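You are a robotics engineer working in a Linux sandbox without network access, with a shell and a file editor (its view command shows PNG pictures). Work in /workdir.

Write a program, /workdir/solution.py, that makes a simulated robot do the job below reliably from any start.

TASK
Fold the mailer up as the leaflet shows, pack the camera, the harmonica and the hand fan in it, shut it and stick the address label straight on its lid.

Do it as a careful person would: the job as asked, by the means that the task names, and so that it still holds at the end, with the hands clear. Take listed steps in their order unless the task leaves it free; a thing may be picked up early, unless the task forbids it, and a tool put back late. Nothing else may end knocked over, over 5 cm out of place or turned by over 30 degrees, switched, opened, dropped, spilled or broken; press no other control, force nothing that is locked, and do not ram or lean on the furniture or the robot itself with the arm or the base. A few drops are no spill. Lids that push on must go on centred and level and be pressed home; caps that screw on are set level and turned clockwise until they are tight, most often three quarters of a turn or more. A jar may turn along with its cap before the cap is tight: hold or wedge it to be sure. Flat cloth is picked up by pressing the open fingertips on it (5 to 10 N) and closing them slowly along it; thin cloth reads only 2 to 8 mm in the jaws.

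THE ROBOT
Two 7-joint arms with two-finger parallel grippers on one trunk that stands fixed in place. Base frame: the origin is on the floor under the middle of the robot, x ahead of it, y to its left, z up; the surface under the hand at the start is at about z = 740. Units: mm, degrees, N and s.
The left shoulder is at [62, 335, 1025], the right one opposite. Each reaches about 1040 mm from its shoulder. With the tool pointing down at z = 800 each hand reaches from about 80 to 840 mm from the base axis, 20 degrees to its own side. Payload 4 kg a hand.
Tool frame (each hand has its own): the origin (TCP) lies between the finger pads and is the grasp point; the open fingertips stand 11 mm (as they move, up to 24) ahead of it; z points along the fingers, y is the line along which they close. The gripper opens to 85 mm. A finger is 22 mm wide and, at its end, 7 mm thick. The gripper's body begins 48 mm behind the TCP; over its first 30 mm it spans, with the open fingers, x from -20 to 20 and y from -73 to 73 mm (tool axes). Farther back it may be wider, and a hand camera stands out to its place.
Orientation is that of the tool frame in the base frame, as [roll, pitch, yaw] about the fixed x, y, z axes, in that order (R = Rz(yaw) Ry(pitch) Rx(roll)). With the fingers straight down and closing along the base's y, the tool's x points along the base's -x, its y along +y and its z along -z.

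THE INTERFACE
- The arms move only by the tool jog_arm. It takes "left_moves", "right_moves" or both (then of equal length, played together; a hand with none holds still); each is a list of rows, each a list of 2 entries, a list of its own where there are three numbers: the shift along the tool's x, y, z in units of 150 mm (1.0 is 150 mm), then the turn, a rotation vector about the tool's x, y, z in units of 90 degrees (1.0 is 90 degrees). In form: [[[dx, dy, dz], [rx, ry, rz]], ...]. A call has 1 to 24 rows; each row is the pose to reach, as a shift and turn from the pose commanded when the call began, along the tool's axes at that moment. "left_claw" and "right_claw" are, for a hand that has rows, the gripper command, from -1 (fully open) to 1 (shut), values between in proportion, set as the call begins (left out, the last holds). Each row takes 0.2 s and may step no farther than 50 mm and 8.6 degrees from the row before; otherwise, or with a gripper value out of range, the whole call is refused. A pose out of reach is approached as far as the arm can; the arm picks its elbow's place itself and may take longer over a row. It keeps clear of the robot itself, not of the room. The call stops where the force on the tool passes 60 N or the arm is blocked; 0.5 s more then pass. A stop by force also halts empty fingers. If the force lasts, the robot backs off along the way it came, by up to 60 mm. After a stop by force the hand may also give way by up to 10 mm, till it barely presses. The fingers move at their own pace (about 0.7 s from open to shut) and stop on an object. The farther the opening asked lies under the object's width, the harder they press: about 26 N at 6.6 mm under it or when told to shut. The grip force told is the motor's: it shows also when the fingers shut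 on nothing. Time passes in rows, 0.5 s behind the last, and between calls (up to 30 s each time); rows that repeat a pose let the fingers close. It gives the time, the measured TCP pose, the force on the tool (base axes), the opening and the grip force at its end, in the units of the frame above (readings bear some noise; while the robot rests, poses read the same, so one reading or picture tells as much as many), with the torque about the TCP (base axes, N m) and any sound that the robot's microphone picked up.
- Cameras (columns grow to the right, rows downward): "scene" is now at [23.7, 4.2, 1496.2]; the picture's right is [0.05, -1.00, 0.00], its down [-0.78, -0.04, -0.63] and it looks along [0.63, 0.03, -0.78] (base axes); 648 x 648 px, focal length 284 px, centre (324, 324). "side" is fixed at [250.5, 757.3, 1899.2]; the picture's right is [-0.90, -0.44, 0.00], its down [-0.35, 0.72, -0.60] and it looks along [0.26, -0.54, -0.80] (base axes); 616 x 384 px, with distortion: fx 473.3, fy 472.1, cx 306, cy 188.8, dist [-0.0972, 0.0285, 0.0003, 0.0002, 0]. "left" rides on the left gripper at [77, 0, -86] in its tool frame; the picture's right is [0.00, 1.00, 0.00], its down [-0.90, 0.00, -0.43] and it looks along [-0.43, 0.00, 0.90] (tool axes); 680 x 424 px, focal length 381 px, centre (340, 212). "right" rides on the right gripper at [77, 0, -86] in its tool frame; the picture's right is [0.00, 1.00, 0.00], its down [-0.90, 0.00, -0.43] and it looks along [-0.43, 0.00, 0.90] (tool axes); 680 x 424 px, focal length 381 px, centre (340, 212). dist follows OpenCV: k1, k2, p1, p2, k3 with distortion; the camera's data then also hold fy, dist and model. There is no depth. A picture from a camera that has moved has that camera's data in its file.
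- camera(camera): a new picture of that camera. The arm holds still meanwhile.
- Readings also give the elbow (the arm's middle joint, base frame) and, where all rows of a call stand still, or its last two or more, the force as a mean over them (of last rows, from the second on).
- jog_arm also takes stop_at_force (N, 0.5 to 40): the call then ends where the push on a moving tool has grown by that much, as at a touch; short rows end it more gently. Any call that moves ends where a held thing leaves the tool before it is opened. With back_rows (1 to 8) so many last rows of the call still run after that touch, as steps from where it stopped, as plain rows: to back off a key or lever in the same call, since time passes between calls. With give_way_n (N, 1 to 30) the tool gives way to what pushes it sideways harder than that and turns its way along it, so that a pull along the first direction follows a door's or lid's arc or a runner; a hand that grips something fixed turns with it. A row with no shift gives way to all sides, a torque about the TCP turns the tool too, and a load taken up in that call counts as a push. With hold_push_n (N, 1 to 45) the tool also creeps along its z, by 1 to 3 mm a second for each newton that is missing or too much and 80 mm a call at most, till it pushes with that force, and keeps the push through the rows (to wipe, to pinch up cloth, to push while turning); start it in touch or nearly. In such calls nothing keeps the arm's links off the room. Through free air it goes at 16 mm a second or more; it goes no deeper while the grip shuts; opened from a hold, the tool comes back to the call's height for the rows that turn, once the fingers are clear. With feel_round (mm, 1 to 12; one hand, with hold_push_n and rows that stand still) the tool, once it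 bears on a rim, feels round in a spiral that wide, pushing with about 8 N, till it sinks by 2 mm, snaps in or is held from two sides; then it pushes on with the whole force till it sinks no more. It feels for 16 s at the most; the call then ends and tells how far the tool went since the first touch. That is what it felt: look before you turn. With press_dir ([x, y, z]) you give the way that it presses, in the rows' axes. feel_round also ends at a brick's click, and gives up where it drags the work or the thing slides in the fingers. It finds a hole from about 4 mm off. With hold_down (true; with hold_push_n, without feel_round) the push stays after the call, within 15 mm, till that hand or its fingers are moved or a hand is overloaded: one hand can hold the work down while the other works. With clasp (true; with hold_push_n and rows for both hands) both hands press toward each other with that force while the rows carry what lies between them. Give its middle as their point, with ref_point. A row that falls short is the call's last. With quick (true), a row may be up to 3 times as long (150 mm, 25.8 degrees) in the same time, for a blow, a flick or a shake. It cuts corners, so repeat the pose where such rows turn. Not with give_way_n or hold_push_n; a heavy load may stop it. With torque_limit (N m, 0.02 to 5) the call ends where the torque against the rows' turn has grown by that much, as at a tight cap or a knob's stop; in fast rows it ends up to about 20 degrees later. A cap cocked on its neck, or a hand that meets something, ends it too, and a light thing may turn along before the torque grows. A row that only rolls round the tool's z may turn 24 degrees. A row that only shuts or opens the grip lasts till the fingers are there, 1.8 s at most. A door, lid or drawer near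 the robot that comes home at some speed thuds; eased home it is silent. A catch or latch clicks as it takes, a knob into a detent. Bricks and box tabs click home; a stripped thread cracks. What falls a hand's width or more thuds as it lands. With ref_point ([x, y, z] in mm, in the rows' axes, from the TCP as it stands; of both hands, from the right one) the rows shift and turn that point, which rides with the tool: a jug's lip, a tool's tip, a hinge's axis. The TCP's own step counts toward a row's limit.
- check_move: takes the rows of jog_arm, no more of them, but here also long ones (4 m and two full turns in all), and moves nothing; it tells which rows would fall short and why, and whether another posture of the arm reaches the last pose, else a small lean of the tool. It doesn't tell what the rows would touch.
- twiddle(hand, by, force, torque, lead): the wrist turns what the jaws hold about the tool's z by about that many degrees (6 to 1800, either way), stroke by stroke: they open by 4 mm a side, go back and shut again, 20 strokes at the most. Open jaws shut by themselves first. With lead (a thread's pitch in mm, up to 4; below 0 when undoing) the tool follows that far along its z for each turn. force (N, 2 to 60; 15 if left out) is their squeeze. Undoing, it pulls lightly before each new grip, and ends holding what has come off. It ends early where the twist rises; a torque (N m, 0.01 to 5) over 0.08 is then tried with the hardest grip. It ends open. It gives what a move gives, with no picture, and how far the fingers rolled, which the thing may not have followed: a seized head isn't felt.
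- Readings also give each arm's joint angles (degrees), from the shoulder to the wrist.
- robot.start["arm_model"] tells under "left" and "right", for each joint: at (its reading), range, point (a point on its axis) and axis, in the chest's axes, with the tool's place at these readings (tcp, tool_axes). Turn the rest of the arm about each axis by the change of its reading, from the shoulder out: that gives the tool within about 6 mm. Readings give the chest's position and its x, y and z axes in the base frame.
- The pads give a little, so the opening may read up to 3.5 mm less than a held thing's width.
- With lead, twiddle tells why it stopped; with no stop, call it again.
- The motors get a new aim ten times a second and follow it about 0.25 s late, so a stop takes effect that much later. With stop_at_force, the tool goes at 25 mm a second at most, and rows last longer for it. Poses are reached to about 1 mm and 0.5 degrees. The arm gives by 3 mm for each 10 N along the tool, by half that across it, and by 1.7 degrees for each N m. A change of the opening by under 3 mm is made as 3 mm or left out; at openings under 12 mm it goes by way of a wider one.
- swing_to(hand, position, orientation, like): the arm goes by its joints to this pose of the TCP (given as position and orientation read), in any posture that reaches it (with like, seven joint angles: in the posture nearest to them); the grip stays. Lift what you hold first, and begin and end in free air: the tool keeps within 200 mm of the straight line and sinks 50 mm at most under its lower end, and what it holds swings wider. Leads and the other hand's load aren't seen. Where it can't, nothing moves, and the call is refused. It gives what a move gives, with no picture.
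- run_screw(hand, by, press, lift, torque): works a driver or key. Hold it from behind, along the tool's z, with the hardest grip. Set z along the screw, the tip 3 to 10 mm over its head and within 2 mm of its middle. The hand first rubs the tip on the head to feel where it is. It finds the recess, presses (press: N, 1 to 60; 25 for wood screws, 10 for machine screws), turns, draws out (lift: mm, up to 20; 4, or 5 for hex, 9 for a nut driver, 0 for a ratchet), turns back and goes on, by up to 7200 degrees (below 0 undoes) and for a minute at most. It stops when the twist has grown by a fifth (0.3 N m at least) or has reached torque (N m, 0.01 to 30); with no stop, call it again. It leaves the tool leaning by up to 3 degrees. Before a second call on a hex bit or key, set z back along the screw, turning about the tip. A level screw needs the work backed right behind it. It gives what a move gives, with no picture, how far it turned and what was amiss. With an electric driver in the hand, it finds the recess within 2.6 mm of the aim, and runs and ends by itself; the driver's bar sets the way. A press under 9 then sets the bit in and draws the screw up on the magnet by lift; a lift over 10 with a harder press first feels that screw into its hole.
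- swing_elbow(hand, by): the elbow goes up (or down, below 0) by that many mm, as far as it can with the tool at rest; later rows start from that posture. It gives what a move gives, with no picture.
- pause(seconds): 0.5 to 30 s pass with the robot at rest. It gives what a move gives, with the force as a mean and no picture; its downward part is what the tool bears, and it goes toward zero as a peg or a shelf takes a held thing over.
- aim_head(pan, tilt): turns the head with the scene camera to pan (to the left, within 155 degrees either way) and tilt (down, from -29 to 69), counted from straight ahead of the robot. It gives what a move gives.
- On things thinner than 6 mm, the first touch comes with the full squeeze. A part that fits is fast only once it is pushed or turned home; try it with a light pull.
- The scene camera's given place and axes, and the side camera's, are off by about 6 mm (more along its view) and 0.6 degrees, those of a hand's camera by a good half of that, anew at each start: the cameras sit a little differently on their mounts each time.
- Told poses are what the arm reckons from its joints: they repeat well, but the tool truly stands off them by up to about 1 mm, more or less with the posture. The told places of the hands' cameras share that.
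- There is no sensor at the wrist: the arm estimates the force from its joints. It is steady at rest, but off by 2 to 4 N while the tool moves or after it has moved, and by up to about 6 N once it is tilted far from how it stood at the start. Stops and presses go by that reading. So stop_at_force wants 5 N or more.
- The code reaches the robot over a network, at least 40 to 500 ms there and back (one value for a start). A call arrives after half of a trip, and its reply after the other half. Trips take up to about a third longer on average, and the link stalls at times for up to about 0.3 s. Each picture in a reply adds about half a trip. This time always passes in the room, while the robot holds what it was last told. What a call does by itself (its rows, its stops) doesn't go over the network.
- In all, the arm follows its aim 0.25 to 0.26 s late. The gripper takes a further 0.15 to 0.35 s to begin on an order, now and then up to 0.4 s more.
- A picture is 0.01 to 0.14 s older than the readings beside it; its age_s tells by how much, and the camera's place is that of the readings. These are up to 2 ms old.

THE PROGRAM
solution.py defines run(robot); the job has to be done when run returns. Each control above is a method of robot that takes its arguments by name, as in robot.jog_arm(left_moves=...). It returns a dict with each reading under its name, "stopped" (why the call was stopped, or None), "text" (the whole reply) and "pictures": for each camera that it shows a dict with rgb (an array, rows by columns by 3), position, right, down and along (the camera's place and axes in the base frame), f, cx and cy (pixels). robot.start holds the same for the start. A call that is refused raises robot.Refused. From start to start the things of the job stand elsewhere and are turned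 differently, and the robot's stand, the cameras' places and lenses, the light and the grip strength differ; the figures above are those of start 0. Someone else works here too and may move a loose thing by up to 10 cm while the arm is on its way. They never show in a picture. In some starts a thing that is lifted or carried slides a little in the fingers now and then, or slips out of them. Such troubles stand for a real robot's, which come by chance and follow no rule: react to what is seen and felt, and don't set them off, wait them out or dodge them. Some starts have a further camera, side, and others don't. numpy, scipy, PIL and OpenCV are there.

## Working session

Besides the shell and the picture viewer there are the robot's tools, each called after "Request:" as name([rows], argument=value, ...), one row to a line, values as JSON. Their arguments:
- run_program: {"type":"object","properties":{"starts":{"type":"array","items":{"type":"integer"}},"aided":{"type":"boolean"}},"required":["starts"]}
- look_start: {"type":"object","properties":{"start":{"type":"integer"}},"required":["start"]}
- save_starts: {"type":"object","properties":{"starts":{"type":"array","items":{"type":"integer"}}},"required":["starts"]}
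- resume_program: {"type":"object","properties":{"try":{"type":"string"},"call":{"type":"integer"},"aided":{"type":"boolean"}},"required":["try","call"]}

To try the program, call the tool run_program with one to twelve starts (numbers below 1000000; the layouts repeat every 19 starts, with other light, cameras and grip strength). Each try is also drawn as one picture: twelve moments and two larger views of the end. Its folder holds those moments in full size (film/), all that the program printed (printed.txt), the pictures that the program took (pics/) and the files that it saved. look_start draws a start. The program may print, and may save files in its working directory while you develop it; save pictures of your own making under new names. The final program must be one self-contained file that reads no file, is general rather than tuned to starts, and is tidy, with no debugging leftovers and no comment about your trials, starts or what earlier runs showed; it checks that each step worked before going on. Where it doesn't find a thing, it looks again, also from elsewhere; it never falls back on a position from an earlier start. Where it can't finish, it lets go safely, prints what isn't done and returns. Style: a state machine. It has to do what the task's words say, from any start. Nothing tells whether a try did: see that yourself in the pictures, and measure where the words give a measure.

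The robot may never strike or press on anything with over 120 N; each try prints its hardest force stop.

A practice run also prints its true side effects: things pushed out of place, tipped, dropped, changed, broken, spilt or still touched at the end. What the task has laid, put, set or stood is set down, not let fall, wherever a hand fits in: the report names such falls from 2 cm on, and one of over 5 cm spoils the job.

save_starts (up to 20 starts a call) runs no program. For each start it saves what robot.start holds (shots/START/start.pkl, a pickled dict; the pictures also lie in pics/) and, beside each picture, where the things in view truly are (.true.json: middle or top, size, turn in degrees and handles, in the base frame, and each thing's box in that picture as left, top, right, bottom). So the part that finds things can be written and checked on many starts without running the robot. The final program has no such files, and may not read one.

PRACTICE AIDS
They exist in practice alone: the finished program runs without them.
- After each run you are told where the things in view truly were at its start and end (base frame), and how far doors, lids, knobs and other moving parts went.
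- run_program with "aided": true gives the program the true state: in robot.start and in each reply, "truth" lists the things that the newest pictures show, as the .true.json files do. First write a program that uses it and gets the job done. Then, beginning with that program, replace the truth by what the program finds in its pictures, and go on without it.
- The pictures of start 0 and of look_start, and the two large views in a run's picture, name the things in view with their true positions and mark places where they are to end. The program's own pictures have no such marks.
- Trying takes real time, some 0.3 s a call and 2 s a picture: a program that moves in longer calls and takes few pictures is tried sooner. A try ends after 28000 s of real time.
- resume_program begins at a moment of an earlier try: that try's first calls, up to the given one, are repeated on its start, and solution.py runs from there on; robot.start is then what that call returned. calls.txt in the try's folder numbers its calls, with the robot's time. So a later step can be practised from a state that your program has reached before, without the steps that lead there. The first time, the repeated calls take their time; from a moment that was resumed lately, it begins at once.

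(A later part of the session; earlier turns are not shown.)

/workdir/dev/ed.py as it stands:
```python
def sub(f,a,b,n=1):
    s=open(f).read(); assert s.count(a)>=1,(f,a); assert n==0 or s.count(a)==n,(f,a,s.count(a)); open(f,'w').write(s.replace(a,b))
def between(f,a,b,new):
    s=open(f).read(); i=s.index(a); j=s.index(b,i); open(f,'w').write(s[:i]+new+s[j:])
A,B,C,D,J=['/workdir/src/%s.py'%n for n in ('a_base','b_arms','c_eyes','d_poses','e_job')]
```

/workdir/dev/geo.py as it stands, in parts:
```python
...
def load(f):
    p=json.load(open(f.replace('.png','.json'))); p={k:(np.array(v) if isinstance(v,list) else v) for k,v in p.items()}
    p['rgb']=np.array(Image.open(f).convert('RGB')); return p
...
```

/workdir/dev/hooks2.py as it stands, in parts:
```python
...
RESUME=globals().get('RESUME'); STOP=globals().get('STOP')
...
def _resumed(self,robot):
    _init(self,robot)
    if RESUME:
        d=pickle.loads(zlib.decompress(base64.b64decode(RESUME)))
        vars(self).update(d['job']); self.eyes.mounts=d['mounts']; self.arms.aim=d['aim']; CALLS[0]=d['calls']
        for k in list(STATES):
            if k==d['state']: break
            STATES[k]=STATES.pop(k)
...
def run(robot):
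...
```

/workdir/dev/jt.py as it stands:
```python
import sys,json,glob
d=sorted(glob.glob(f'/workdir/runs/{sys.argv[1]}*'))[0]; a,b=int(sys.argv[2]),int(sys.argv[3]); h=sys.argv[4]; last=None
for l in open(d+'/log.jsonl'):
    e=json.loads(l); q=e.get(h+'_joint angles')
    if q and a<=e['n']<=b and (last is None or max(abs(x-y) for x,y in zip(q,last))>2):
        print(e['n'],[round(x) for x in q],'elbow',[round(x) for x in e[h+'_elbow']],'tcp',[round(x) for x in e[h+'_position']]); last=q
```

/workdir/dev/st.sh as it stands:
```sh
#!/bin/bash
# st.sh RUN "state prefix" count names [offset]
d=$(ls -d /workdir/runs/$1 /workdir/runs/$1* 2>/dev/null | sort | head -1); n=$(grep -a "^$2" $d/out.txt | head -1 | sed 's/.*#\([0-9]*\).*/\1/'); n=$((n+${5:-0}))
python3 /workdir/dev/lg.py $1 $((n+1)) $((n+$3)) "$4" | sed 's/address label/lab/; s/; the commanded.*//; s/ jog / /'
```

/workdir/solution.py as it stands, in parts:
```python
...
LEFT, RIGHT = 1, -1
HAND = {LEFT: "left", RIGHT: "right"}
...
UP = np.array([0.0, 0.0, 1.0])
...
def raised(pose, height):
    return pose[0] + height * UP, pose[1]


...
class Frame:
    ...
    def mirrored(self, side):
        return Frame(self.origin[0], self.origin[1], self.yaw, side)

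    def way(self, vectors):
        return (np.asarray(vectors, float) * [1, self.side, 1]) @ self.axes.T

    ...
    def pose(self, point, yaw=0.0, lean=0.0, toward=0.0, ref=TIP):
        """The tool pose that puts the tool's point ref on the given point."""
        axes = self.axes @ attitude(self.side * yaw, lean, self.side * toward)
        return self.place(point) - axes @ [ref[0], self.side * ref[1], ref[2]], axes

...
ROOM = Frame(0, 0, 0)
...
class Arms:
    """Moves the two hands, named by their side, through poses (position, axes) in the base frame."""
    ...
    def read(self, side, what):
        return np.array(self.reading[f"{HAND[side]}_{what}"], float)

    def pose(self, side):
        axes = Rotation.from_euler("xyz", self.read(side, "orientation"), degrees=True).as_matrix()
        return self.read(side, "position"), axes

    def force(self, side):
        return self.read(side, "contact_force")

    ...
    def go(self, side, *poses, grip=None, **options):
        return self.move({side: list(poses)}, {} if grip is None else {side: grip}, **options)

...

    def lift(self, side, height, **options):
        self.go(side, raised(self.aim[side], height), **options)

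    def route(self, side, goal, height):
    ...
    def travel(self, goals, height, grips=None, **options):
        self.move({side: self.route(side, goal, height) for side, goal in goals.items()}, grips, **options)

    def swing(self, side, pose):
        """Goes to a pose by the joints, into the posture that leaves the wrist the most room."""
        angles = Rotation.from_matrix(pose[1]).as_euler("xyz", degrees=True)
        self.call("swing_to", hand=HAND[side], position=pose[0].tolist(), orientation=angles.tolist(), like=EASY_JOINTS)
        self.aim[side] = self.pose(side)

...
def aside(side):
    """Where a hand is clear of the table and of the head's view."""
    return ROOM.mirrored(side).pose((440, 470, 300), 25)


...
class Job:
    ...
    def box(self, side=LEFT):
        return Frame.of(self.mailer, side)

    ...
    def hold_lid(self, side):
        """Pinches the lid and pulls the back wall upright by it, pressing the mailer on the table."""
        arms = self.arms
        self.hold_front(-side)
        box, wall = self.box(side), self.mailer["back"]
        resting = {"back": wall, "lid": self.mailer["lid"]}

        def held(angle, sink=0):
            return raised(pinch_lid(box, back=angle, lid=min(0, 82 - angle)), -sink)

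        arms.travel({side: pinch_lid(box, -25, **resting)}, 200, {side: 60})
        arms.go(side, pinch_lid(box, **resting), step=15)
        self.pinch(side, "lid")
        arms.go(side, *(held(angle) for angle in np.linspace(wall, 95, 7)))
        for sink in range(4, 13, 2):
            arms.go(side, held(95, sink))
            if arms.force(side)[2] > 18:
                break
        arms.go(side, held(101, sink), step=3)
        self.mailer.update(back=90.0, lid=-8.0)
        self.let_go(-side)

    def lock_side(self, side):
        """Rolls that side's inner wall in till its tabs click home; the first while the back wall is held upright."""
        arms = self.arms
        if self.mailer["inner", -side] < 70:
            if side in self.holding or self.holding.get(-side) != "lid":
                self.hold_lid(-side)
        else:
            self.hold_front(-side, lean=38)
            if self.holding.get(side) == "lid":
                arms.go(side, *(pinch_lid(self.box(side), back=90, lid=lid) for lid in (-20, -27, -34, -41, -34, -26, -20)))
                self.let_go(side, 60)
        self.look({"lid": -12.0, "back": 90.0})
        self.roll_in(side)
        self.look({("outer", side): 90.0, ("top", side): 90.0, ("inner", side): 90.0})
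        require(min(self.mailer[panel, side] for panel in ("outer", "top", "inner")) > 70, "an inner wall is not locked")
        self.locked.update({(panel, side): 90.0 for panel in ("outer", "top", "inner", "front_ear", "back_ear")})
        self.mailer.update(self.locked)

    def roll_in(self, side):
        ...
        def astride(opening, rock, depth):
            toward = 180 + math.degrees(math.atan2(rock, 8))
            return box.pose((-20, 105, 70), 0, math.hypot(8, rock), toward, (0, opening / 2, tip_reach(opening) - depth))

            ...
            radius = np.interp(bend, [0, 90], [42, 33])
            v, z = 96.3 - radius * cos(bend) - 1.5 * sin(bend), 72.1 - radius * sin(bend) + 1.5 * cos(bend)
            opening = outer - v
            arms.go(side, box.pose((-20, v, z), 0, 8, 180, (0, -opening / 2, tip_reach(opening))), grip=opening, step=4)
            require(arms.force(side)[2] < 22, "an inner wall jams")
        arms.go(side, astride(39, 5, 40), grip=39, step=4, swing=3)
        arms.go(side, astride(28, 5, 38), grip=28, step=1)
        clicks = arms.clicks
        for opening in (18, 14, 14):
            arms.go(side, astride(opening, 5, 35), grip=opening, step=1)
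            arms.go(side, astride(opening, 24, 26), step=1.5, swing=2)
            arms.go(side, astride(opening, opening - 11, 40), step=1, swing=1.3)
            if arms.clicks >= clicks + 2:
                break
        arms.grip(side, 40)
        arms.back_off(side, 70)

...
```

```bash
cd /workdir; dev/st.sh 086_start17 "lock the left" 45 "back,lid,front,outerL,topL,innerL,back_earL,bEL,oL,tL,iL"; grep -a "" runs/086_start17/out.txt | sed -n 1,60p | cut -c1-260
```

```text
162 R(134 -127 202) w60.3 f(2 -0 -1) M(0 2 2 0) front=90 back=64 
163 R(156 -115 187) w60.3 f(2 -1 -3) M(0 2 2 0) front=90 lid=0 back=64 
164 R(143 -73 161) w60.3 f(2 -2 -3) M(-1 2 2 0) front=90 lid=0 back=64 
165 R(141 -69 159) w3.0 f(2 -1 -2) M(-1 2 2 0) front=90 lid=0 back=64 
166 L(-66 56 42) w3.0 f(-3 2 0) R(77 -70 176) w3.3 f(6 -4 1) M(-3 1 1 -1) front=90 lid=-4 back=87 
167 R(77 -70 176) w3.3 f(6 -4 7) M(-3 1 1 -1) front=90 lid=-4 back=87 
168 R(77 -70 176) w3.3 f(7 -5 10) M(-3 1 1 -1) front=90 lid=-4 back=87 
169 R(77 -70 176) w3.3 f(7 -5 15) M(-3 1 2 -1) front=90 lid=-4 back=87 
170 R(77 -70 176) w3.0 f(7 -5 18) M(-3 1 2 -1) front=90 lid=-4 back=87 
171 R(72 -70 176) w3.3 f(8 -5 18) M(-3 1 1 -1) front=90 lid=-7 back=90 
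172 L(-65 57 45) w44.8 f(-0 1 -0) M(-3 1 2 -1) front=91 lid=-7 back=90 
173 L(-65 75 112) w44.8 f(1 -0 -1) M(-3 1 2 -1) lid=-7 front=91 
174 L(-15 216 300) w0.0 f(1 2 0) M(-4 1 2 0) lid=-7 back=91 
177 L(-8 256 81) w0.0 f(0 -1 1) M(-1 -0 2 0) lid=-8 back=91 
178 L(-7 214 52) w0.0 f(2 -0 2) M(-1 -0 2 0) lid=-8 
179 L(-21 112 123) w0.0 f(0 3 -1) M(-1 -0 2 0) lid=-8 
180 L(-21 114 127) w55.9 f(1 3 -1) M(-1 -0 2 0) lid=-8 
181 L(-21 86 77) w55.9 f(1 -2 1) M(-1 1 1 0) lid=-8 front=91 
182 L(-21 85 65) w55.9 f(2 1 2) M(-1 1 1 0) front=91 lid=-8 
183 L(-21 84 56) w45.9 f(3 0 3) M(-1 1 1 0) front=91 lid=-8 
184 L(-21 86 50) w39.2 f(3 -2 4) M(-1 1 1 0) front=91 lid=-8 
185 L(-21 90 45) w31.4 f(3 0 4) M(-1 1 1 0) front=91 lid=-8 
186 L(-15 90 30) w40.0 f(1 2 1) M(-1 1 1 0) front=91 lid=-8 back=91 
187 L(-16 94 30) w28.9 f(1 -0 -4) M(-2 -0 2 0) front=91 lid=-8 
188 L(-17 99 35) w18.5 f(-0 -0 -1) R(75 -70 176) w3.3 f(3 -4 -3) M(-4 1 2 -1) lid=-4 front=91 stopped in row 7 (left hand): the held thing left the tool
189 R(73 -70 176) w3.0 f(7 -8 19) M(-4 1 2 -1) lid=-7 front=91 
190 L(-16 106 42) w21.5 f(1 -3 -3) M(-5 0 4 0) lid=-5 front=91 
191 L(-15 101 32) w18.5 f(-1 0 1) R(72 -70 176) w3.0 f(4 -4 -2) M(-6 1 2 -1) lid=-5 front=91 stopped in row 13 (left hand): the held thing left the tool
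192 L(-14 101 31) w18.5 f(1 -0 1) R(73 -70 176) w3.0 f(5 -5 19) M(-7 1 1 -1) lid=-5 front=91 
193 L(-14 101 35) w13.7 f(0 -0 -4) M(-8 0 3 0) lid=-4 front=91 
194 L(-16 107 44) w21.1 f(1 -2 -2) R(72 -70 176) w3.3 f(6 -7 17) M(-10 2 5 0) lid=-4 front=90 
195 L(-14 102 31) w14.1 f(-1 1 3) R(71 -67 176) w3.0 f(5 -2 16) M(-9 3 2 0) lid=-6 front=90 
196 L(-15 101 35) w14.1 f(-1 3 -2) M(-10 2 4 1) lid=-4 front=90 
197 L(-15 107 43) w21.5 f(-0 0 -4) R(73 -70 176) w3.3 f(5 -8 15) M(-12 2 7 1) lid=-3 front=90 
198 L(-15 102 31) w14.4 f(0 2 1) R(70 -66 175) w3.0 f(4 -5 -4) M(-12 3 2 0) lid=-5 front=90 stopped in row 17 (left hand): the held thing left the tool
199 L(-14 101 31) w14.8 f(0 4 2) R(71 -66 175) w3.0 f(6 -2 15) M(-12 3 2 0) lid=-4 front=90 
200 L(-14 100 32) w40.7 f(1 -0 -0) M(-12 3 2 0) lid=-4 front=90 
201 L(-24 96 101) w40.3 f(-1 -0 2) M(-12 3 2 0) lid=-4 front=90 
202 L(-15 215 301) w0.0 f(1 0 1) M(-12 3 2 0) lid=-4 back=86 
205 L(-1 258 354) w0.0 f(1 -1 1) M(-1 1 2 0) lid=-4 back=86 
206 R(82 -70 175) w32.9 f(3 -4 -2) M(-5 0 1 0) lid=-0 back=78 
find the things #0 t0
make room #15 t29
raise the front wall #26 t51
  #47 [457 1 0.0] err 0 -1 0 front=85(89)
raise the back wall #48 t101
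  #58 [456 3 0.8] err 0 -0 -0 front=68(62) back=17(13) lid=-0(5) Rwing=-0(20)
  #65 [457 5 2.8] err 0 -1 -0 front=68 back=42(37) Rwing=-0(8)
  #74 [457 6 2.9] err 1 -1 -0 front=62 back=73 Rwing=3(8)
set the front wall upright #74 t156
  #78 [456 6 2.8] err 0 -1 -0 front=63 back=72
  #91 [456 7 3.0] err 1 -1 -0 back=72 LfE=-42 RfE=-42 Rwing=6
fold the right ears in #91 t199
  #107 [456 6 2.9] err 1 -2 -0 back=65 LfE=-42 RfE=90(94) RbE=67 Rwing=6
fold the left ears in #107 t237
  #113 [456 7 2.9] err 1 -1 -0 back=64 LfE=-42 RfE=90(94) RbE=67 Rwing=7
  #129 [458 7 2.9] err 1 -1 -0 back=63 LfE=90(97) RfE=90(94) LbE=70 RbE=67 Rwing=7
raise the left wall #129 t282
  #140 [458 7 2.7] err 1 0 -0 back=64 LfE=90(97) RfE=90(94) LbE=70 RbE=67 Rwing=7 Louter=45
raise the right wall #140 t306
  #146 [458 6 2.7] err 1 -1 -0 back=63 LfE=90(97) RfE=90(94) LbE=70 RbE=68 Rwing=7 Louter=44
  #161 [458 5 2.9] err 1 -2 -0 back=64 LfE=90(96) RfE=90(94) LbE=70 RbE=68 Rwing=8 Louter=44 Router=44
lock the left wall #161 t346
  #176 [455 6 2.6] err 1 0 -0 lid=-5 RfE=90(94) LbE=70 RbE=68(87) Rwing=6(1) Louter=40 Router=40(35) Rtop=-2(1) Rinner=-2(1)
  #204 [444 8 3.0] err 1 -1 -0 lid=-5 RfE=90(94) LbE=70 RbE=68(80) Rwing=4(1) Louter=51 Router=39(35) Ltop=41 Rtop=-2(1) Linner=67 Rinner=-2(1)
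  TROUBLE #204 an inner wall is not locked
  #216 [440 5 1.3] err 2 -1 0 back=74 LbE=71(74) RbE=65(69) Rwing=5 Louter=50 Router=36 Ltop=56(42) Rtop=5(1) Linner=56(68) Rinner=-5(1)
lock the left wall #216 t465
  #234 [436 5 1.0] err 1 0 -0 lid=-6 RfE=90(94) LbE=71 RbE=65(72) Louter=47 Router=35(2) Ltop=56 Rtop=5(1) Linner=56 Rinner=-5
  TROUBLE #241 an inner wall jams
  #254 [422 2 -0.7] err 1 -0 0 back=73 LbE=71 RbE=66(69) Rwing=5 Louter=46 Router=13 Ltop=80(44) Linner=52(65)
lock the left wall #254 t542
  #272 [423 2 -1.3] err 1 0 -0 lid=-6 RfE=88(94) LbE=71 RbE=66 Rwing=4 Louter=46 Router=7(0) Ltop=80 Rtop=-4(1) Linner=52 Rinner=-4
  TROUBLE #279 an inner wall jams
  #292 [411 -0 -3.3] err 2 -0 -0 back=73 LbE=72 RbE=66 Rwing=5 Louter=45 Router=12 Ltop=71(44) Rtop=9(1) Linner=40(67) Rinner=-10(1)
lock the left wall #292 t619
  #310 [409 1 -4.0] err 2 0 0 lid=-7 RfE=88(94) LbE=72 RbE=66 Louter=45 Router=6(0) Ltop=70 Rtop=6(1) Linner=40 Rinner=-13
  TROUBLE #317 an inner wall jams
  #330 [396 -1 -6.0] err 3 -0 -0 front=67 back=74 RfE=16 LbE=73 RbE=65(68) Rwing=5 Louter=45 Router=13 Ltop=84(44) Rtop=8(1) Linner=28(67) Rinner=-11(1)
Stopped because an inner wall jams. Not done: lock the left wall, lock the right wall, press the walls home, pack the camera, pack the harmonica, pack the hand fan, fold the right wing, fold the left wing, fold the tuck flap, shut the lid, peel the label, lay 
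```

```bash
cd /workdir; cat > dev/b.py <<'EOF'
"""python3 dev/b.py [run[,run...] state-prefix [nth]] [stop=state]  : dev build"""
import sys,glob,pickle,base64,zlib,os,json
a=[x for x in sys.argv[1:] if '=' not in x]; o=dict(x.split('=') for x in sys.argv[1:] if '=' in x)
src='\n'.join(open(f).read().rstrip('\n')+'\n\n' for f in sorted(glob.glob('/workdir/src/*.py'))).rstrip('\n')+'\n'
if a==['final']: open('/workdir/solution.py','w').write(src); sys.exit()
extra=''
if a:
    all_=[]
    for r in a[0].split(','):
        d=(glob.glob(f'/workdir/runs/{r}') or sorted(glob.glob(f'/workdir/runs/{r}*')))[0]
        C=[c for c in (pickle.load(open(f,'rb')) for f in sorted(glob.glob(d+'/ck_*.pkl'))) if c['state'].startswith(a[1])]
        c=C[int(a[2]) if len(a)>2 else 0]; print('resume',os.path.basename(d),'call',c['calls'],c['state'])
        c['t']=next((e['t'] for e in map(json.loads,open(d+'/log.jsonl')) if e['n']==c['calls'] and 't' in e),0)
        all_.append(c)
    extra+='RESUME=%r\n'%base64.b64encode(zlib.compress(pickle.dumps(all_)))
extra+='TRIES=%s\n'%o.get('tries',4)
if o.get('tries')=='1': extra+='Job.recover=lambda s,f:None\n'
if 'stop' in o: extra+='STOP=%r\n'%o['stop']
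if 'x' in o: extra+=open('/workdir/dev/'+o['x']+'.py').read()+'\n'
open('/workdir/solution.py','w').write(src+open('/workdir/dev/hooks.py').read()+'\n'+extra+open('/workdir/dev/hooks2.py').read())
EOF
python3 - <<'EOF'
exec(open('/workdir/dev/ed.py').read())
sub('/workdir/dev/hooks2.py',"d=pickle.loads(zlib.decompress(base64.b64decode(RESUME)))","d=min(pickle.loads(zlib.decompress(base64.b64decode(RESUME))),key=lambda c:0.2*abs(c['t']-robot.start['t'])+sum(np.linalg.norm(c['aim'][s][0]-self.arms.pose(s)[0]) for s in HAND))")
sub(J,"""        arms.go(side, *(held(angle) for angle in np.linspace(wall, 95, 7)))
        for sink in range(4, 13, 2):
            arms.go(side, held(95, sink))
            if arms.force(side)[2] > 18:
                break
        arms.go(side, held(101, sink), step=3)
        self.mailer.update(back=90.0, lid=-8.0)
""","""        arms.go(side, *(held(angle) for angle in np.linspace(wall, 96, 7)))
        for sink in range(4, 13, 2):
            arms.go(side, held(96, sink))
            if arms.force(side)[2] > 18:
                break
        self.mailer.update(back=87.0, lid=-5.0)
""")
sub(J,"""            if side in self.holding or self.holding.get(-side) != "lid":
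                self.hold_lid(-side)
""","""            self.hold_lid(-side)
""")
sub(J,"""        for opening in (18, 14, 14):
            arms.go(side, astride(opening, 5, 35), grip=opening, step=1)
""","""        for opening, pull in ((18, 6), (14, 2), (14, 2)):
            if self.holding[-side] == "lid":
                arms.shift(-side, box.way((-pull, 0, 0)), step=3)
            arms.go(side, astride(opening, 5, 35), grip=opening, step=1)
""")
sub(B,"""    def lift(self, side, height, **options):
        self.go(side, raised(self.aim[side], height), **options)
""","""    def shift(self, side, vector, **options):
        self.go(side, (self.aim[side][0] + vector, self.aim[side][1]), **options)

    def lift(self, side, height, **options):
        self.shift(side, height * UP, **options)
""")
EOF
python3 dev/b.py 086_start17,083_start3,086_start7,086_start10 "lock the left" tries=1 "stop=press the walls home"
```

```text
resume 086_start17 call 161 lock the left wall
resume 083_start3 call 161 lock the left wall
resume 086_start7 call 150 lock the left wall
resume 086_start10 call 159 lock the left wall
```

Request:
resume_program(try="086_start17", call=161, aided=true)

```text
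start 17: the program ran to its end; ended at 486 s after 67 calls; force stops 0; side effects: return box front is still touched; picture: runs/089_start17/film.png
truly, at the start (base frame, mm): mailer middle [553.0, 98.0, 741.0], turned -121.0 degrees; camera middle [383.0, -189.0, 750.0], turned 70.0 degrees; mailer inside top [557.0, 96.0, 743.0], turned -121.0 degrees; harmonica middle [440.0, -339.0, 749.0], turned 68.0 degrees; hand fan middle [601.0, -383.0, 748.0], turned -161.0 degrees; address label middle [618.0, 420.0, 815.0], turned -71.0 degrees; mailer front wall middle [469.0, 148.0, 741.0], turned to 0.0 degrees (shut 90.0, open 0.0); mailer left front ear middle [536.0, 258.0, 741.0], turned to -0.0 degrees (shut 90.0, open 0.0); mailer left outer wall middle [624.0, 216.0, 741.0], turned to 0.0 degrees (shut 90.0, open 0.0); mailer left wall top middle [643.0, 249.0, 741.0], turned to 0.0 degrees (shut 90.0, open 0.0); mailer right inner wall middle [444.0, -85.0, 741.0], turned to 0.0 degrees (shut 90.0, open 0.0); mailer left inner wall middle [663.0, 281.0, 741.0], turned to 0.0 degrees (shut 90.0, open 0.0); mailer right front ear middle [404.0, 37.0, 741.0], turned to -0.0 degrees (shut 90.0, open 0.0); mailer back wall middle [638.0, 47.0, 741.0], turned to -0.0 degrees (shut 90.0, open 0.0); mailer right wall top middle [463.0, -53.0, 741.0], turned to 0.0 degrees (shut 90.0, open 0.0); mailer left back ear middle [703.0, 159.0, 741.0], turned to 0.0 degrees (shut 90.0, open 0.0)
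truly, at the end (base frame, mm): mailer middle [452.0, 7.0, 743.0], turned -87.0 degrees; camera middle [397.0, -463.0, 750.0], turned 70.0 degrees; mailer inside top [456.0, 7.0, 745.0], turned -87.0 degrees; harmonica middle [440.0, -339.0, 749.0], turned 68.0 degrees; hand fan middle [601.0, -383.0, 748.0], turned -161.0 degrees; address label middle [618.0, 420.0, 815.0], turned -71.0 degrees; mailer left front ear middle [412.0, 106.0, 775.0], turned to 89.6 degrees (shut 90.0, open 0.0); mailer front wall middle [388.0, 4.0, 777.0], turned to 90.0 degrees (shut 90.0, open 0.0); mailer left wall top middle [447.0, 108.0, 811.0], turned to 80.8 degrees (shut 90.0, open 0.0); mailer left inner wall middle [447.0, 104.0, 778.0], turned to 98.6 degrees (shut 90.0, open 0.0); mailer left outer wall middle [447.0, 111.0, 776.0], turned to 89.7 degrees (shut 90.0, open 0.0); mailer left back ear middle [483.0, 109.0, 775.0], turned to 89.6 degrees (shut 90.0, open 0.0); mailer back wall middle [516.0, 10.0, 778.0], turned to 89.1 degrees (shut 90.0, open 0.0); mailer right front ear middle [421.0, -94.0, 778.0], turned to 89.6 degrees (shut 90.0, open 0.0); mailer left lid wing middle [526.0, 130.0, 872.0], turned to 0.9 degrees (shut 90.0, open 0.0); mailer right inner wall middle [456.0, -89.0, 781.0], turned to 99.5 degrees (shut 90.0, open 0.0)
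truly, parts that move: mailer front wall turns from 90 (shut) to 0 (open) degrees: 0 at the start, 0 to 161.5 on the way, 90 at the end; mailer left front ear turns from 90 (shut) to 0 (open) degrees: -0 at the start, -78.8 to 171 on the way, 89.6 at the end; mailer left outer wall turns from 90 (shut) to 0 (open) degrees: 0 at the start, 0 to 90.4 on the way, 89.7 at the end; mailer left wall top turns from 90 (shut) to 0 (open) degrees: 0 at the start, -1.2 to 98.7 on the way, 80.8 at the end; mailer right inner wall turns from 90 (shut) to 0 (open) degrees: 0 at the start, -0.2 to 105.3 on the way, 99.5 at the end; mailer left inner wall turns from 90 (shut) to 0 (open) degrees: 0 at the start, 0 to 109.3 on the way, 98.6 at the end; mailer right front ear turns from 90 (shut) to 0 (open) degrees: -0 at the start, -78.8 to 166.9 on the way, 89.6 at the end; mailer back wall turns from 90 (shut) to 0 (open) degrees: -0 at the start, -0 to 89.9 on the way, 89.1 at the end
  #228 [452 8 3.2] err 0 1 0 lid=-13 RbE=68 Rwing=7 Ltop=90(81) Linner=90(99) Rinner=90(100)
press the walls home #228 t485
FAILS []
```

Request:
resume_program(try="083_start3", call=161, aided=true)

```text
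start 3: the program ran to its end; ended at 387 s after 13 calls; force stops 0; side effects: return box lid is still touched; return box flap is still touched; return box right dust is still touched; picture: runs/090_start3/film.png
truly, at the start (base frame, mm): mailer middle [524.0, -70.0, 741.0], turned -113.0 degrees; camera middle [361.0, -322.0, 750.0], turned 7.0 degrees; mailer inside top [528.0, -72.0, 743.0], turned -113.0 degrees; harmonica middle [659.0, -388.0, 749.0], turned 107.0 degrees; hand fan middle [545.0, -408.0, 748.0], turned -126.0 degrees; address label middle [560.0, 243.0, 815.0], turned -72.0 degrees; mailer right inner wall middle [440.0, -266.0, 741.0], turned to 0.0 degrees (shut 90.0, open 0.0); mailer right back ear middle [562.0, -227.0, 741.0], turned to 0.0 degrees (shut 90.0, open 0.0); mailer right lid wing middle [657.0, -257.0, 741.0], turned to 0.0 degrees (shut 90.0, open 0.0); mailer right wall top middle [454.0, -232.0, 741.0], turned to 0.0 degrees (shut 90.0, open 0.0); mailer left outer wall middle [579.0, 56.0, 741.0], turned to 0.0 degrees (shut 90.0, open 0.0); mailer left wall top middle [594.0, 91.0, 741.0], turned to 0.0 degrees (shut 90.0, open 0.0); mailer left front ear middle [486.0, 86.0, 741.0], turned to -0.0 degrees (shut 90.0, open 0.0); mailer right outer wall middle [469.0, -197.0, 741.0], turned to 0.0 degrees (shut 90.0, open 0.0); mailer front wall middle [434.0, -32.0, 741.0], turned to 0.0 degrees (shut 90.0, open 0.0); mailer left back ear middle [664.0, 9.0, 741.0], turned to 0.0 degrees (shut 90.0, open 0.0)
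truly, at the end (base frame, mm): mailer middle [389.0, -44.0, 742.0], turned -82.0 degrees; camera middle [360.0, -384.0, 750.0], turned 7.0 degrees; mailer inside top [392.0, -44.0, 743.0], turned -82.0 degrees; harmonica middle [659.0, -388.0, 749.0], turned 107.0 degrees; hand fan middle [545.0, -408.0, 748.0], turned -126.0 degrees; address label middle [560.0, 243.0, 815.0], turned -72.0 degrees; mailer right lid wing middle [475.0, -152.0, 873.0], turned to 1.5 degrees (shut 90.0, open 0.0); mailer tuck flap middle [471.0, -33.0, 965.0], turned to -0.4 degrees (shut 90.0, open 0.0); mailer lid middle [460.0, -35.0, 873.0], turned to -6.1 degrees (shut 90.0, open 0.0); mailer right back ear middle [437.0, -141.0, 775.0], turned to 84.6 degrees (shut 90.0, open 0.0); mailer back wall middle [452.0, -36.0, 776.0], turned to 89.3 degrees (shut 90.0, open 0.0); mailer right inner wall middle [414.0, -235.0, 806.0], turned to 1.2 degrees (shut 90.0, open 0.0); mailer right wall top middle [410.0, -205.0, 784.0], turned to 1.2 degrees (shut 90.0, open 0.0); mailer right outer wall middle [406.0, -175.0, 762.0], turned to 35.3 degrees (shut 90.0, open 0.0); mailer right front ear middle [367.0, -145.0, 775.0], turned to 95.0 degrees (shut 90.0, open 0.0); mailer left lid wing middle [444.0, 82.0, 873.0], turned to 0.9 degrees (shut 90.0, open 0.0)
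truly, parts that move: mailer right inner wall turns from 90 (shut) to 0 (open) degrees: 0 at the start, -0.2 to 5.7 on the way, 1.2 at the end; mailer right back ear turns from 90 (shut) to 0 (open) degrees: 0 at the start, -2.4 to 87.4 on the way, 84.6 at the end; mailer right lid wing turns from 90 (shut) to 0 (open) degrees: 0 at the start, 0 to 20.2 on the way, 1.5 at the end; mailer right wall top turns from 90 (shut) to 0 (open) degrees: 0 at the start, -0.2 to 6.5 on the way, 1.2 at the end; mailer left outer wall turns from 90 (shut) to 0 (open) degrees: 0 at the start, 0 to 85.3 on the way, 35.8 at the end; mailer left wall top turns from 90 (shut) to 0 (open) degrees: 0 at the start, -1.4 to 6.4 on the way, 1.2 at the end; mailer left front ear turns from 90 (shut) to 0 (open) degrees: -0 at the start, -78.8 to 168.2 on the way, 94.6 at the end; mailer right outer wall turns from 90 (shut) to 0 (open) degrees: 0 at the start, 0 to 85.8 on the way, 35.3 at the end
  TROUBLE #173 swing_to was refused: it found no way there; nothing moved
Stopped because swing_to was refused: it found no way there; nothing moved. Not done: lock the left wall, lock the right wall, pre
FAILS ['lock the left wall: swing_to was refused: it found no way there; nothing moved']
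```

Request:
resume_program(try="086_start7", call=150, aided=true)

```text
start 7: the program ran to its end; ended at 424 s after 68 calls; force stops 0; side effects: return box front is still touched; picture: runs/091_start7/film.png
truly, at the start (base frame, mm): mailer middle [448.0, 117.0, 741.0], turned -150.0 degrees; camera middle [310.0, -281.0, 750.0], turned 32.0 degrees; mailer inside top [450.0, 113.0, 743.0], turned -150.0 degrees; harmonica middle [423.0, -309.0, 749.0], turned -123.0 degrees; hand fan middle [588.0, -410.0, 748.0], turned 93.0 degrees; address label middle [444.0, 424.0, 815.0], turned -84.0 degrees; mailer left outer wall middle [567.0, 186.0, 741.0], turned to 0.0 degrees (shut 90.0, open 0.0); mailer left front ear middle [511.0, 265.0, 741.0], turned to -0.0 degrees (shut 90.0, open 0.0); mailer left wall top middle [600.0, 205.0, 741.0], turned to 0.0 degrees (shut 90.0, open 0.0); mailer front wall middle [399.0, 201.0, 741.0], turned to 0.0 degrees (shut 90.0, open 0.0); mailer left inner wall middle [632.0, 223.0, 741.0], turned to 0.0 degrees (shut 90.0, open 0.0); mailer left back ear middle [608.0, 97.0, 741.0], turned to 0.0 degrees (shut 90.0, open 0.0); mailer right lid wing middle [444.0, -112.0, 741.0], turned to 0.0 degrees (shut 90.0, open 0.0); mailer tuck flap middle [593.0, -133.0, 741.0], turned to -0.0 degrees (shut 90.0, open 0.0); mailer back wall middle [497.0, 31.0, 741.0], turned to -0.0 degrees (shut 90.0, open 0.0); mailer lid middle [546.0, -53.0, 741.0], turned to -0.0 degrees (shut 90.0, open 0.0)
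truly, at the end (base frame, mm): mailer middle [427.0, 10.0, 742.0], turned -84.0 degrees; camera middle [310.0, -281.0, 750.0], turned 32.0 degrees; mailer inside top [431.0, 10.0, 743.0], turned -84.0 degrees; harmonica middle [423.0, -309.0, 749.0], turned -123.0 degrees; hand fan middle [588.0, -410.0, 748.0], turned 93.0 degrees; address label middle [444.0, 424.0, 815.0], turned -84.0 degrees; mailer left front ear middle [381.0, 105.0, 775.0], turned to 89.6 degrees (shut 90.0, open 0.0); mailer front wall middle [363.0, 3.0, 776.0], turned to 89.9 degrees (shut 90.0, open 0.0); mailer left wall top middle [416.0, 109.0, 811.0], turned to 81.5 degrees (shut 90.0, open 0.0); mailer left inner wall middle [417.0, 105.0, 778.0], turned to 97.9 degrees (shut 90.0, open 0.0); mailer left outer wall middle [416.0, 112.0, 776.0], turned to 89.7 degrees (shut 90.0, open 0.0); mailer left back ear middle [452.0, 113.0, 775.0], turned to 89.6 degrees (shut 90.0, open 0.0); mailer back wall middle [491.0, 16.0, 776.0], turned to 89.2 degrees (shut 90.0, open 0.0); mailer right front ear middle [403.0, -94.0, 775.0], turned to 89.6 degrees (shut 90.0, open 0.0); mailer left lid wing middle [493.0, 135.0, 872.0], turned to 0.9 degrees (shut 90.0, open 0.0); mailer lid middle [506.0, 18.0, 871.0], turned to -11.8 degrees (shut 90.0, open 0.0)
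truly, parts that move: mailer left outer wall turns from 90 (shut) to 0 (open) degrees: 0 at the start, 0 to 90.4 on the way, 89.7 at the end; mailer left front ear turns from 90 (shut) to 0 (open) degrees: -0 at the start, -78.5 to 167.6 on the way, 89.6 at the end; mailer left wall top turns from 90 (shut) to 0 (open) degrees: 0 at the start, -1.2 to 98.2 on the way, 81.5 at the end; mailer front wall turns from 90 (shut) to 0 (open) degrees: 0 at the start, 0 to 161.4 on the way, 89.9 at the end; mailer left inner wall turns from 90 (shut) to 0 (open) degrees: 0 at the start, 0 to 99.6 on the way, 97.9 at the end; mailer left back ear turns from 90 (shut) to 0 (open) degrees: 0 at the start, -2.7 to 90.7 on the way, 89.6 at the end; mailer right lid wing turns from 90 (shut) to 0 (open) degrees: 0 at the start, 0 to 20.1 on the way, 5 at the end; mailer tuck flap turns from 90 (shut) to 0 (open) degrees: -0 at the start, -0.4 to -0 on the way, -0.4 at the end
  #218 [427 11 6.5] err -0 1 1 lid=-12 RbE=68 Rwing=5 Ltop=90(82) Linner=90(98)
press the walls home #218 t424
FAILS []
```

```bash
cd /workdir; python3 dev/t_lock.py 089 091; cat runs/090_start3/out.txt | cut -c1-200; python3 dev/lg.py 090 162 175 back | cut -c1-250; python3 dev/jt.py 090 160 175 left; cat runs/090_start3/calls.txt | tail -5 | cut -c1-300; cat dev/jt2.py
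```

```text
089_start17 l f90.7 b87.0 fE96.1 bE90.0 76/12 91/11 98/15 98/27 98/38 98/50 99/59 98/59 | 80/99 17 clicks 2
089_start17 r f90.1 b88.3 fE93.8 bE82.8 76/12 90/11 98/15 98/26 98/38 98/50 99/60 84/81 | 80/100 15 clicks 2
091_start7  l f90.8 b86.1 fE93.5 bE90.0 74/12 89/11 98/15 98/28 98/38 98/39 98/50 98/62 | 81/98 18 clicks 2
091_start7  r f90.1 b85.6 fE94.9 bE76.2 76/12 90/11 98/15 98/27 98/39 98/49 99/61 88/75 | 81/99 15 clicks 2
lock the left wall #161 t363
  TROUBLE #173 swing_to was refused: it found no way there; nothing moved
Stopped because swing_to was refused: it found no way there; nothing moved. Not done: lock the left wall, lock the right wall, press the walls home, pack the camera, pack the harmonica, pack the hand 
162 jog L(-64 55 43) w2.8 f(-0 -1 2) R(159 -115 186) w60.3 f(0 1 1) M(1 -0 2 0) back=62 
163 jog R(145 -73 160) w60.3 f(1 2 0) M(1 -0 2 0) 
164 jog R(145 -68 157) w2.8 f(0 3 0) M(1 -0 2 0) 
165 jog L(-66 55 42) w2.8 f(-2 -1 2) R(73 -69 176) w3.2 f(4 2 0) M(-2 -1 2 -1) back=89 
166 jog R(74 -69 176) w3.2 f(4 1 10) M(-2 -1 1 -1) back=89 
167 jog R(74 -69 176) w3.2 f(3 0 13) M(-2 -1 1 -1) back=89 
168 jog R(74 -69 176) w3.2 f(4 -0 16) M(-2 -1 1 -1) back=89 
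169 jog R(74 -69 176) w3.2 f(4 -0 20) M(-2 -1 1 -1) back=89 
170 jog L(-63 55 44) w44.8 f(1 -1 1) M(-2 -1 2 -1) back=89 
171 jog L(-63 75 111) w44.8 f(1 -1 -1) M(-2 -1 2 -1) 
172 jog L(4 216 300) w0.0 f(2 -2 -1) M(-2 -1 2 0) back=89 
173 jog L(118 501 300) w0.0 f(-0 -3 0) M(-2 -1 2 0) back=89 
162 [51, 30, 10, 125, 130, -20, -94] elbow [197, 167, 1388] tcp [320, 9, 806]
171 [60, 20, 23, 124, 143, -31, -106] elbow [138, 205, 1419] tcp [318, 28, 872]
172 [18, 4, 31, 114, 138, -77, 29] elbow [97, 325, 1444] tcp [366, 188, 1059]
173 [12, 15, 43, 89, 170, -80, 6] elbow [173, 312, 1430] tcp [440, 470, 1064]
169 377.1 s jog_arm
170 378.7 s jog_arm
171 379.9 s jog_arm
172 383.6 s jog_arm
173 386.2 s jog_arm
"""per state: min j6, extremes of j5/j7/j3, posture at the end"""
import sys,json,glob,re,numpy as np
for r in sys.argv[1:]:
  for d in sorted(glob.glob(f'/workdir/runs/{r}*')):
    S=[(int(m[2]),m[1]) for m in (re.match(r'(\S.*) #(\d+) t',l) for l in open(d+'/out.txt')) if m]+[(9999,'')]
    L=[json.loads(l) for l in open(d+'/log.jsonl')]; o=[]
    for (a,n),(b,_) in zip(S,S[1:]):
        for h,s in (('left',1),('right',-1)):
            Q=np.array([e[h+'_joint angles'] for e in L if a<e['n']<=b and h+'_joint angles' in e])
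            if not len(Q): continue
            f=[]
            if Q[:,5].min()<8: f.append('j6min %d'%Q[:,5].min())
            for j,lim in ((0,165),(1,120),(2,165),(3,141),(4,160),(5,112),(6,170)):
                if np.abs(Q[:,j]).max()>lim: f.append('j%d=%d'%(j+1,Q[np.abs(Q[:,j]).argmax(),j]))
            if Q[-1,5]<0: f.append('END FLIPPED')
            if f: o.append('%s %s: %s'%(n.replace('the ',''),h[0].upper(),' '.join(f)))
    print(d.split('/')[-1],'|',' | '.join(o))
```

```bash
cd /workdir; cat > dev/raw.sh <<'EOF'
#!/bin/bash
# raw.sh file : the sources plus a replacement of run()
cd /workdir; python3 dev/b.py final; cat dev/$1 >> solution.py
EOF
chmod +x dev/raw.sh; cat > dev/y.py <<'EOF'

def run(robot):
    arms=Arms(robot); s=LEFT; box=ROOM.mirrored(s)
    def J(): return arms.read(s,'joint angles').round().tolist()
    print(J())
    def attempt(name,pose):
        try:
            arms.swing(s,pose); print(name,'OK',J(),arms.reading['t']); return True
        except Trouble as t: print(name,'refused'); return False
    for name,pose in (('out',box.pose((640,470,330),25,30,180)),('out2',box.pose((700,500,380),25,55,190)),('yaw90',box.pose((440,470,300),90))):
        if attempt('direct '+name,pose): break
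    else:
        for name,pose in (('out',box.pose((640,470,330),25,30,180)),('out2',box.pose((700,500,380),25,55,190))):
            arms.travel({s:pose},300); print('at',name,J())
            if attempt(name,pose): break
    arms.travel({s:aside(s)},300); print(J())
EOF
dev/raw.sh y.py
```

```text
(no output)
```

Request:
resume_program(try="090_start3", call=173)

```text
start 3: the program ran to its end; ended at 397 s after 2 calls; force stops 0; side effects: return box lid is still touched; return box flap is still touched; return box right dust is still touched; picture: runs/092_start3/film.png
truly, at the start (base frame, mm): mailer middle [524.0, -70.0, 741.0], turned -113.0 degrees; camera middle [361.0, -322.0, 750.0], turned 7.0 degrees; mailer inside top [528.0, -72.0, 743.0], turned -113.0 degrees; harmonica middle [659.0, -388.0, 749.0], turned 107.0 degrees; hand fan middle [545.0, -408.0, 748.0], turned -126.0 degrees; address label middle [560.0, 243.0, 815.0], turned -72.0 degrees; mailer right inner wall middle [440.0, -266.0, 741.0], turned to 0.0 degrees (shut 90.0, open 0.0); mailer right back ear middle [562.0, -227.0, 741.0], turned to 0.0 degrees (shut 90.0, open 0.0); mailer right lid wing middle [657.0, -257.0, 741.0], turned to 0.0 degrees (shut 90.0, open 0.0); mailer right wall top middle [454.0, -232.0, 741.0], turned to 0.0 degrees (shut 90.0, open 0.0); mailer left outer wall middle [579.0, 56.0, 741.0], turned to 0.0 degrees (shut 90.0, open 0.0); mailer left wall top middle [594.0, 91.0, 741.0], turned to 0.0 degrees (shut 90.0, open 0.0); mailer left front ear middle [486.0, 86.0, 741.0], turned to -0.0 degrees (shut 90.0, open 0.0); mailer right outer wall middle [469.0, -197.0, 741.0], turned to 0.0 degrees (shut 90.0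, open 0.0); mailer front wall middle [434.0, -32.0, 741.0], turned to 0.0 degrees (shut 90.0, open 0.0); mailer left back ear middle [664.0, 9.0, 741.0], turned to 0.0 degrees (shut 90.0, open 0.0)
truly, at the end (base frame, mm): mailer middle [388.0, -44.0, 742.0], turned -82.0 degrees; camera middle [360.0, -384.0, 750.0], turned 7.0 degrees; mailer inside top [392.0, -44.0, 743.0], turned -82.0 degrees; harmonica middle [659.0, -388.0, 749.0], turned 107.0 degrees; hand fan middle [545.0, -408.0, 748.0], turned -126.0 degrees; address label middle [560.0, 243.0, 815.0], turned -72.0 degrees; mailer right lid wing middle [475.0, -152.0, 873.0], turned to 1.5 degrees (shut 90.0, open 0.0); mailer tuck flap middle [472.0, -33.0, 965.0], turned to -0.4 degrees (shut 90.0, open 0.0); mailer lid middle [460.0, -35.0, 872.0], turned to -6.3 degrees (shut 90.0, open 0.0); mailer right back ear middle [437.0, -141.0, 775.0], turned to 84.6 degrees (shut 90.0, open 0.0); mailer back wall middle [452.0, -36.0, 776.0], turned to 89.3 degrees (shut 90.0, open 0.0); mailer right inner wall middle [414.0, -235.0, 806.0], turned to 1.2 degrees (shut 90.0, open 0.0); mailer right wall top middle [410.0, -205.0, 784.0], turned to 1.1 degrees (shut 90.0, open 0.0); mailer right outer wall middle [406.0, -175.0, 762.0], turned to 35.3 degrees (shut 90.0, open 0.0); mailer right front ear middle [366.0, -145.0, 775.0], turned to 95.0 degrees (shut 90.0, open 0.0); mailer left lid wing middle [444.0, 82.0, 873.0], turned to 0.9 degrees (shut 90.0, open 0.0)
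truly, parts that move: mailer right inner wall turns from 90 (shut) to 0 (open) degrees: 0 at the start, 0 to 1.2 on the way, 1.2 at the end; mailer right back ear turns from 90 (shut) to 0 (open) degrees: 0 at the start, 0 to 84.6 on the way, 84.6 at the end; mailer right lid wing turns from 90 (shut) to 0 (open) degrees: 0 at the start, 0 to 7.8 on the way, 1.5 at the end; mailer right wall top turns from 90 (shut) to 0 (open) degrees: 0 at the start, 0 to 1.2 on the way, 1.1 at the end; mailer left outer wall turns from 90 (shut) to 0 (open) degrees: 0 at the start, 0 to 41.4 on the way, 35.8 at the end; mailer left wall top turns from 90 (shut) to 0 (open) degrees: 0 at the start, 0 to 1.3 on the way, 1.2 at the end; mailer left front ear turns from 90 (shut) to 0 (open) degrees: -0 at the start, -0 to 94.6 on the way, 94.6 at the end; mailer right outer wall turns from 90 (shut) to 0 (open) degrees: 0 at the start, 0 to 42.7 on the way, 35.3 at the end
[12.0, 15.0, 43.0, 89.0, 170.0, -80.0, 6.0]
direct out OK [-62.0, 39.0, -81.0, 83.0, 48.0, 61.0, 136.0] 395.1
[-68.0, 35.0, -83.0, 86.0, 35.0, 90.0, 141.0]
```

```bash
cd /workdir; python3 dev/lg.py 086_start17 161 172 back,RbE,Router,LbE,Louter | cut -c1-200; echo; python3 dev/lg.py 086_start17 204 234 back,RbE,Router,LbE,Louter | cut -c1-200
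```

```text
162 jog R(134 -127 202) w60.3 f(2 -0 -1) M(0 2 2 0) Louter=41 LbE=70 back=64 
163 jog R(156 -115 187) w60.3 f(2 -1 -3) M(0 2 2 0) Louter=41 LbE=70 back=64 
164 jog R(143 -73 161) w60.3 f(2 -2 -3) M(-1 2 2 0) Louter=41 LbE=70 back=64 
165 jog R(141 -69 159) w3.0 f(2 -1 -2) M(-1 2 2 0) Louter=41 LbE=70 back=64 
166 jog L(-66 56 42) w3.0 f(-3 2 0) R(77 -70 176) w3.3 f(6 -4 1) M(-3 1 1 -1) Louter=36 LbE=82 back=87 
167 jog R(77 -70 176) w3.3 f(6 -4 7) M(-3 1 1 -1) Louter=36 LbE=82 back=87 
168 jog R(77 -70 176) w3.3 f(7 -5 10) M(-3 1 1 -1) Louter=36 LbE=82 back=87 
169 jog R(77 -70 176) w3.3 f(7 -5 15) M(-3 1 2 -1) Louter=36 LbE=82 back=87 
170 jog R(77 -70 176) w3.0 f(7 -5 18) M(-3 1 2 -1) Louter=36 LbE=82 back=87 
171 jog R(72 -70 176) w3.3 f(8 -5 18) M(-3 1 1 -1) Louter=35 LbE=86 back=90 
172 jog L(-65 57 45) w44.8 f(-0 1 -0) M(-3 1 2 -1) Louter=35 LbE=86 back=90 

205 jog L(-1 258 354) w0.0 f(1 -1 1) M(-1 1 2 0) RbE=80 back=86 Router=35 
206 jog R(82 -70 175) w32.9 f(3 -4 -2) M(-5 0 1 0) RbE=69 back=78 Router=35 
207 jog R(85 -131 204) w32.9 f(3 -4 -1) M(-7 -2 1 -2) RbE=69 Router=35 back=74 
208 jog R(87 -128 215) w32.9 f(2 -5 -3) M(-7 -2 1 -2) RbE=69 Router=35 back=74 
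209 jog L(20 462 300) w0.0 f(0 -2 -1) R(87 -128 215) w32.9 f(4 -2 -3) M(-7 -2 1 -2) RbE=69 Router=35 back=74 
210 swi M(-7 -2 1 -2) RbE=69 Router=35 back=74 
211 jog R(-28 -477 301) w32.9 f(0 1 -2) M(-7 -2 1 -2) Louter=50 
212 swi M(-7 -2 1 -2) Louter=50 
213 jog L(-14 216 299) w0.0 f(2 1 0) R(-38 -214 300) w0.0 f(1 -2 -4) M(-7 -2 1 -2) Louter=50 LbE=74 RbE=69 
217 jog L(-68 56 78) w40.0 f(1 -1 -0) R(-27 -213 300) w0.0 f(2 -2 -1) M(-2 1 1 -0) Louter=50 LbE=74 back=74 
218 jog L(-66 57 41) w40.0 f(2 -1 1) M(-2 1 1 -0) Louter=49 LbE=73 back=73 
219 jog L(-66 56 40) w3.0 f(2 -1 1) M(0 1 2 -0) Louter=49 LbE=73 back=72 
220 jog L(-64 56 40) w3.0 f(1 -1 -1) M(0 1 2 -0) Louter=49 LbE=72 back=71 
221 jog R(120 -114 201) w59.9 f(1 -2 -2) M(0 1 2 -0) Louter=49 LbE=72 back=70 
222 jog R(112 -73 173) w59.9 f(1 -3 -2) M(0 1 2 -0) Louter=49 LbE=72 back=70 
223 jog R(111 -68 171) w3.0 f(2 -3 -1) M(0 1 2 -0) Louter=48 LbE=74 back=75 
224 jog L(-66 56 39) w3.0 f(-3 2 3) R(75 -69 177) w3.3 f(7 -3 -0) M(-3 1 2 -0) Louter=46 LbE=84 back=87 
225 jog R(75 -70 176) w3.3 f(6 -4 7) M(-4 -0 1 -0) Louter=46 LbE=84 back=87 
226 jog R(75 -70 176) w3.3 f(6 -4 10) M(-4 -0 1 -0) Louter=46 LbE=84 back=87 
227 jog R(75 -70 176) w3.3 f(6 -5 14) M(-4 -0 1 -0) Louter=46 LbE=84 back=87 
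228 jog R(76 -70 176) w3.0 f(5 -6 18) M(-4 -0 1 -0) Louter=46 LbE=84 back=87 
229 jog R(71 -70 176) w3.3 f(9 -7 20) M(-4 -0 1 -0) Louter=46 LbE=87 back=90 
230 jog L(-66 57 42) w44.8 f(1 -0 1) M(-4 -0 1 -0) Louter=46 LbE=87 back=91 
231 jog L(-64 74 110) w44.8 f(0 -1 -3) R(70 -69 176) w3.3 f(7 -4 21) M(-4 -0 2 -0) Louter=46 LbE=88 
232 jog L(-20 216 299) w0.0 f(1 1 -1) M(-5 -0 2 -0) RbE=72 back=92 Router=2 
```

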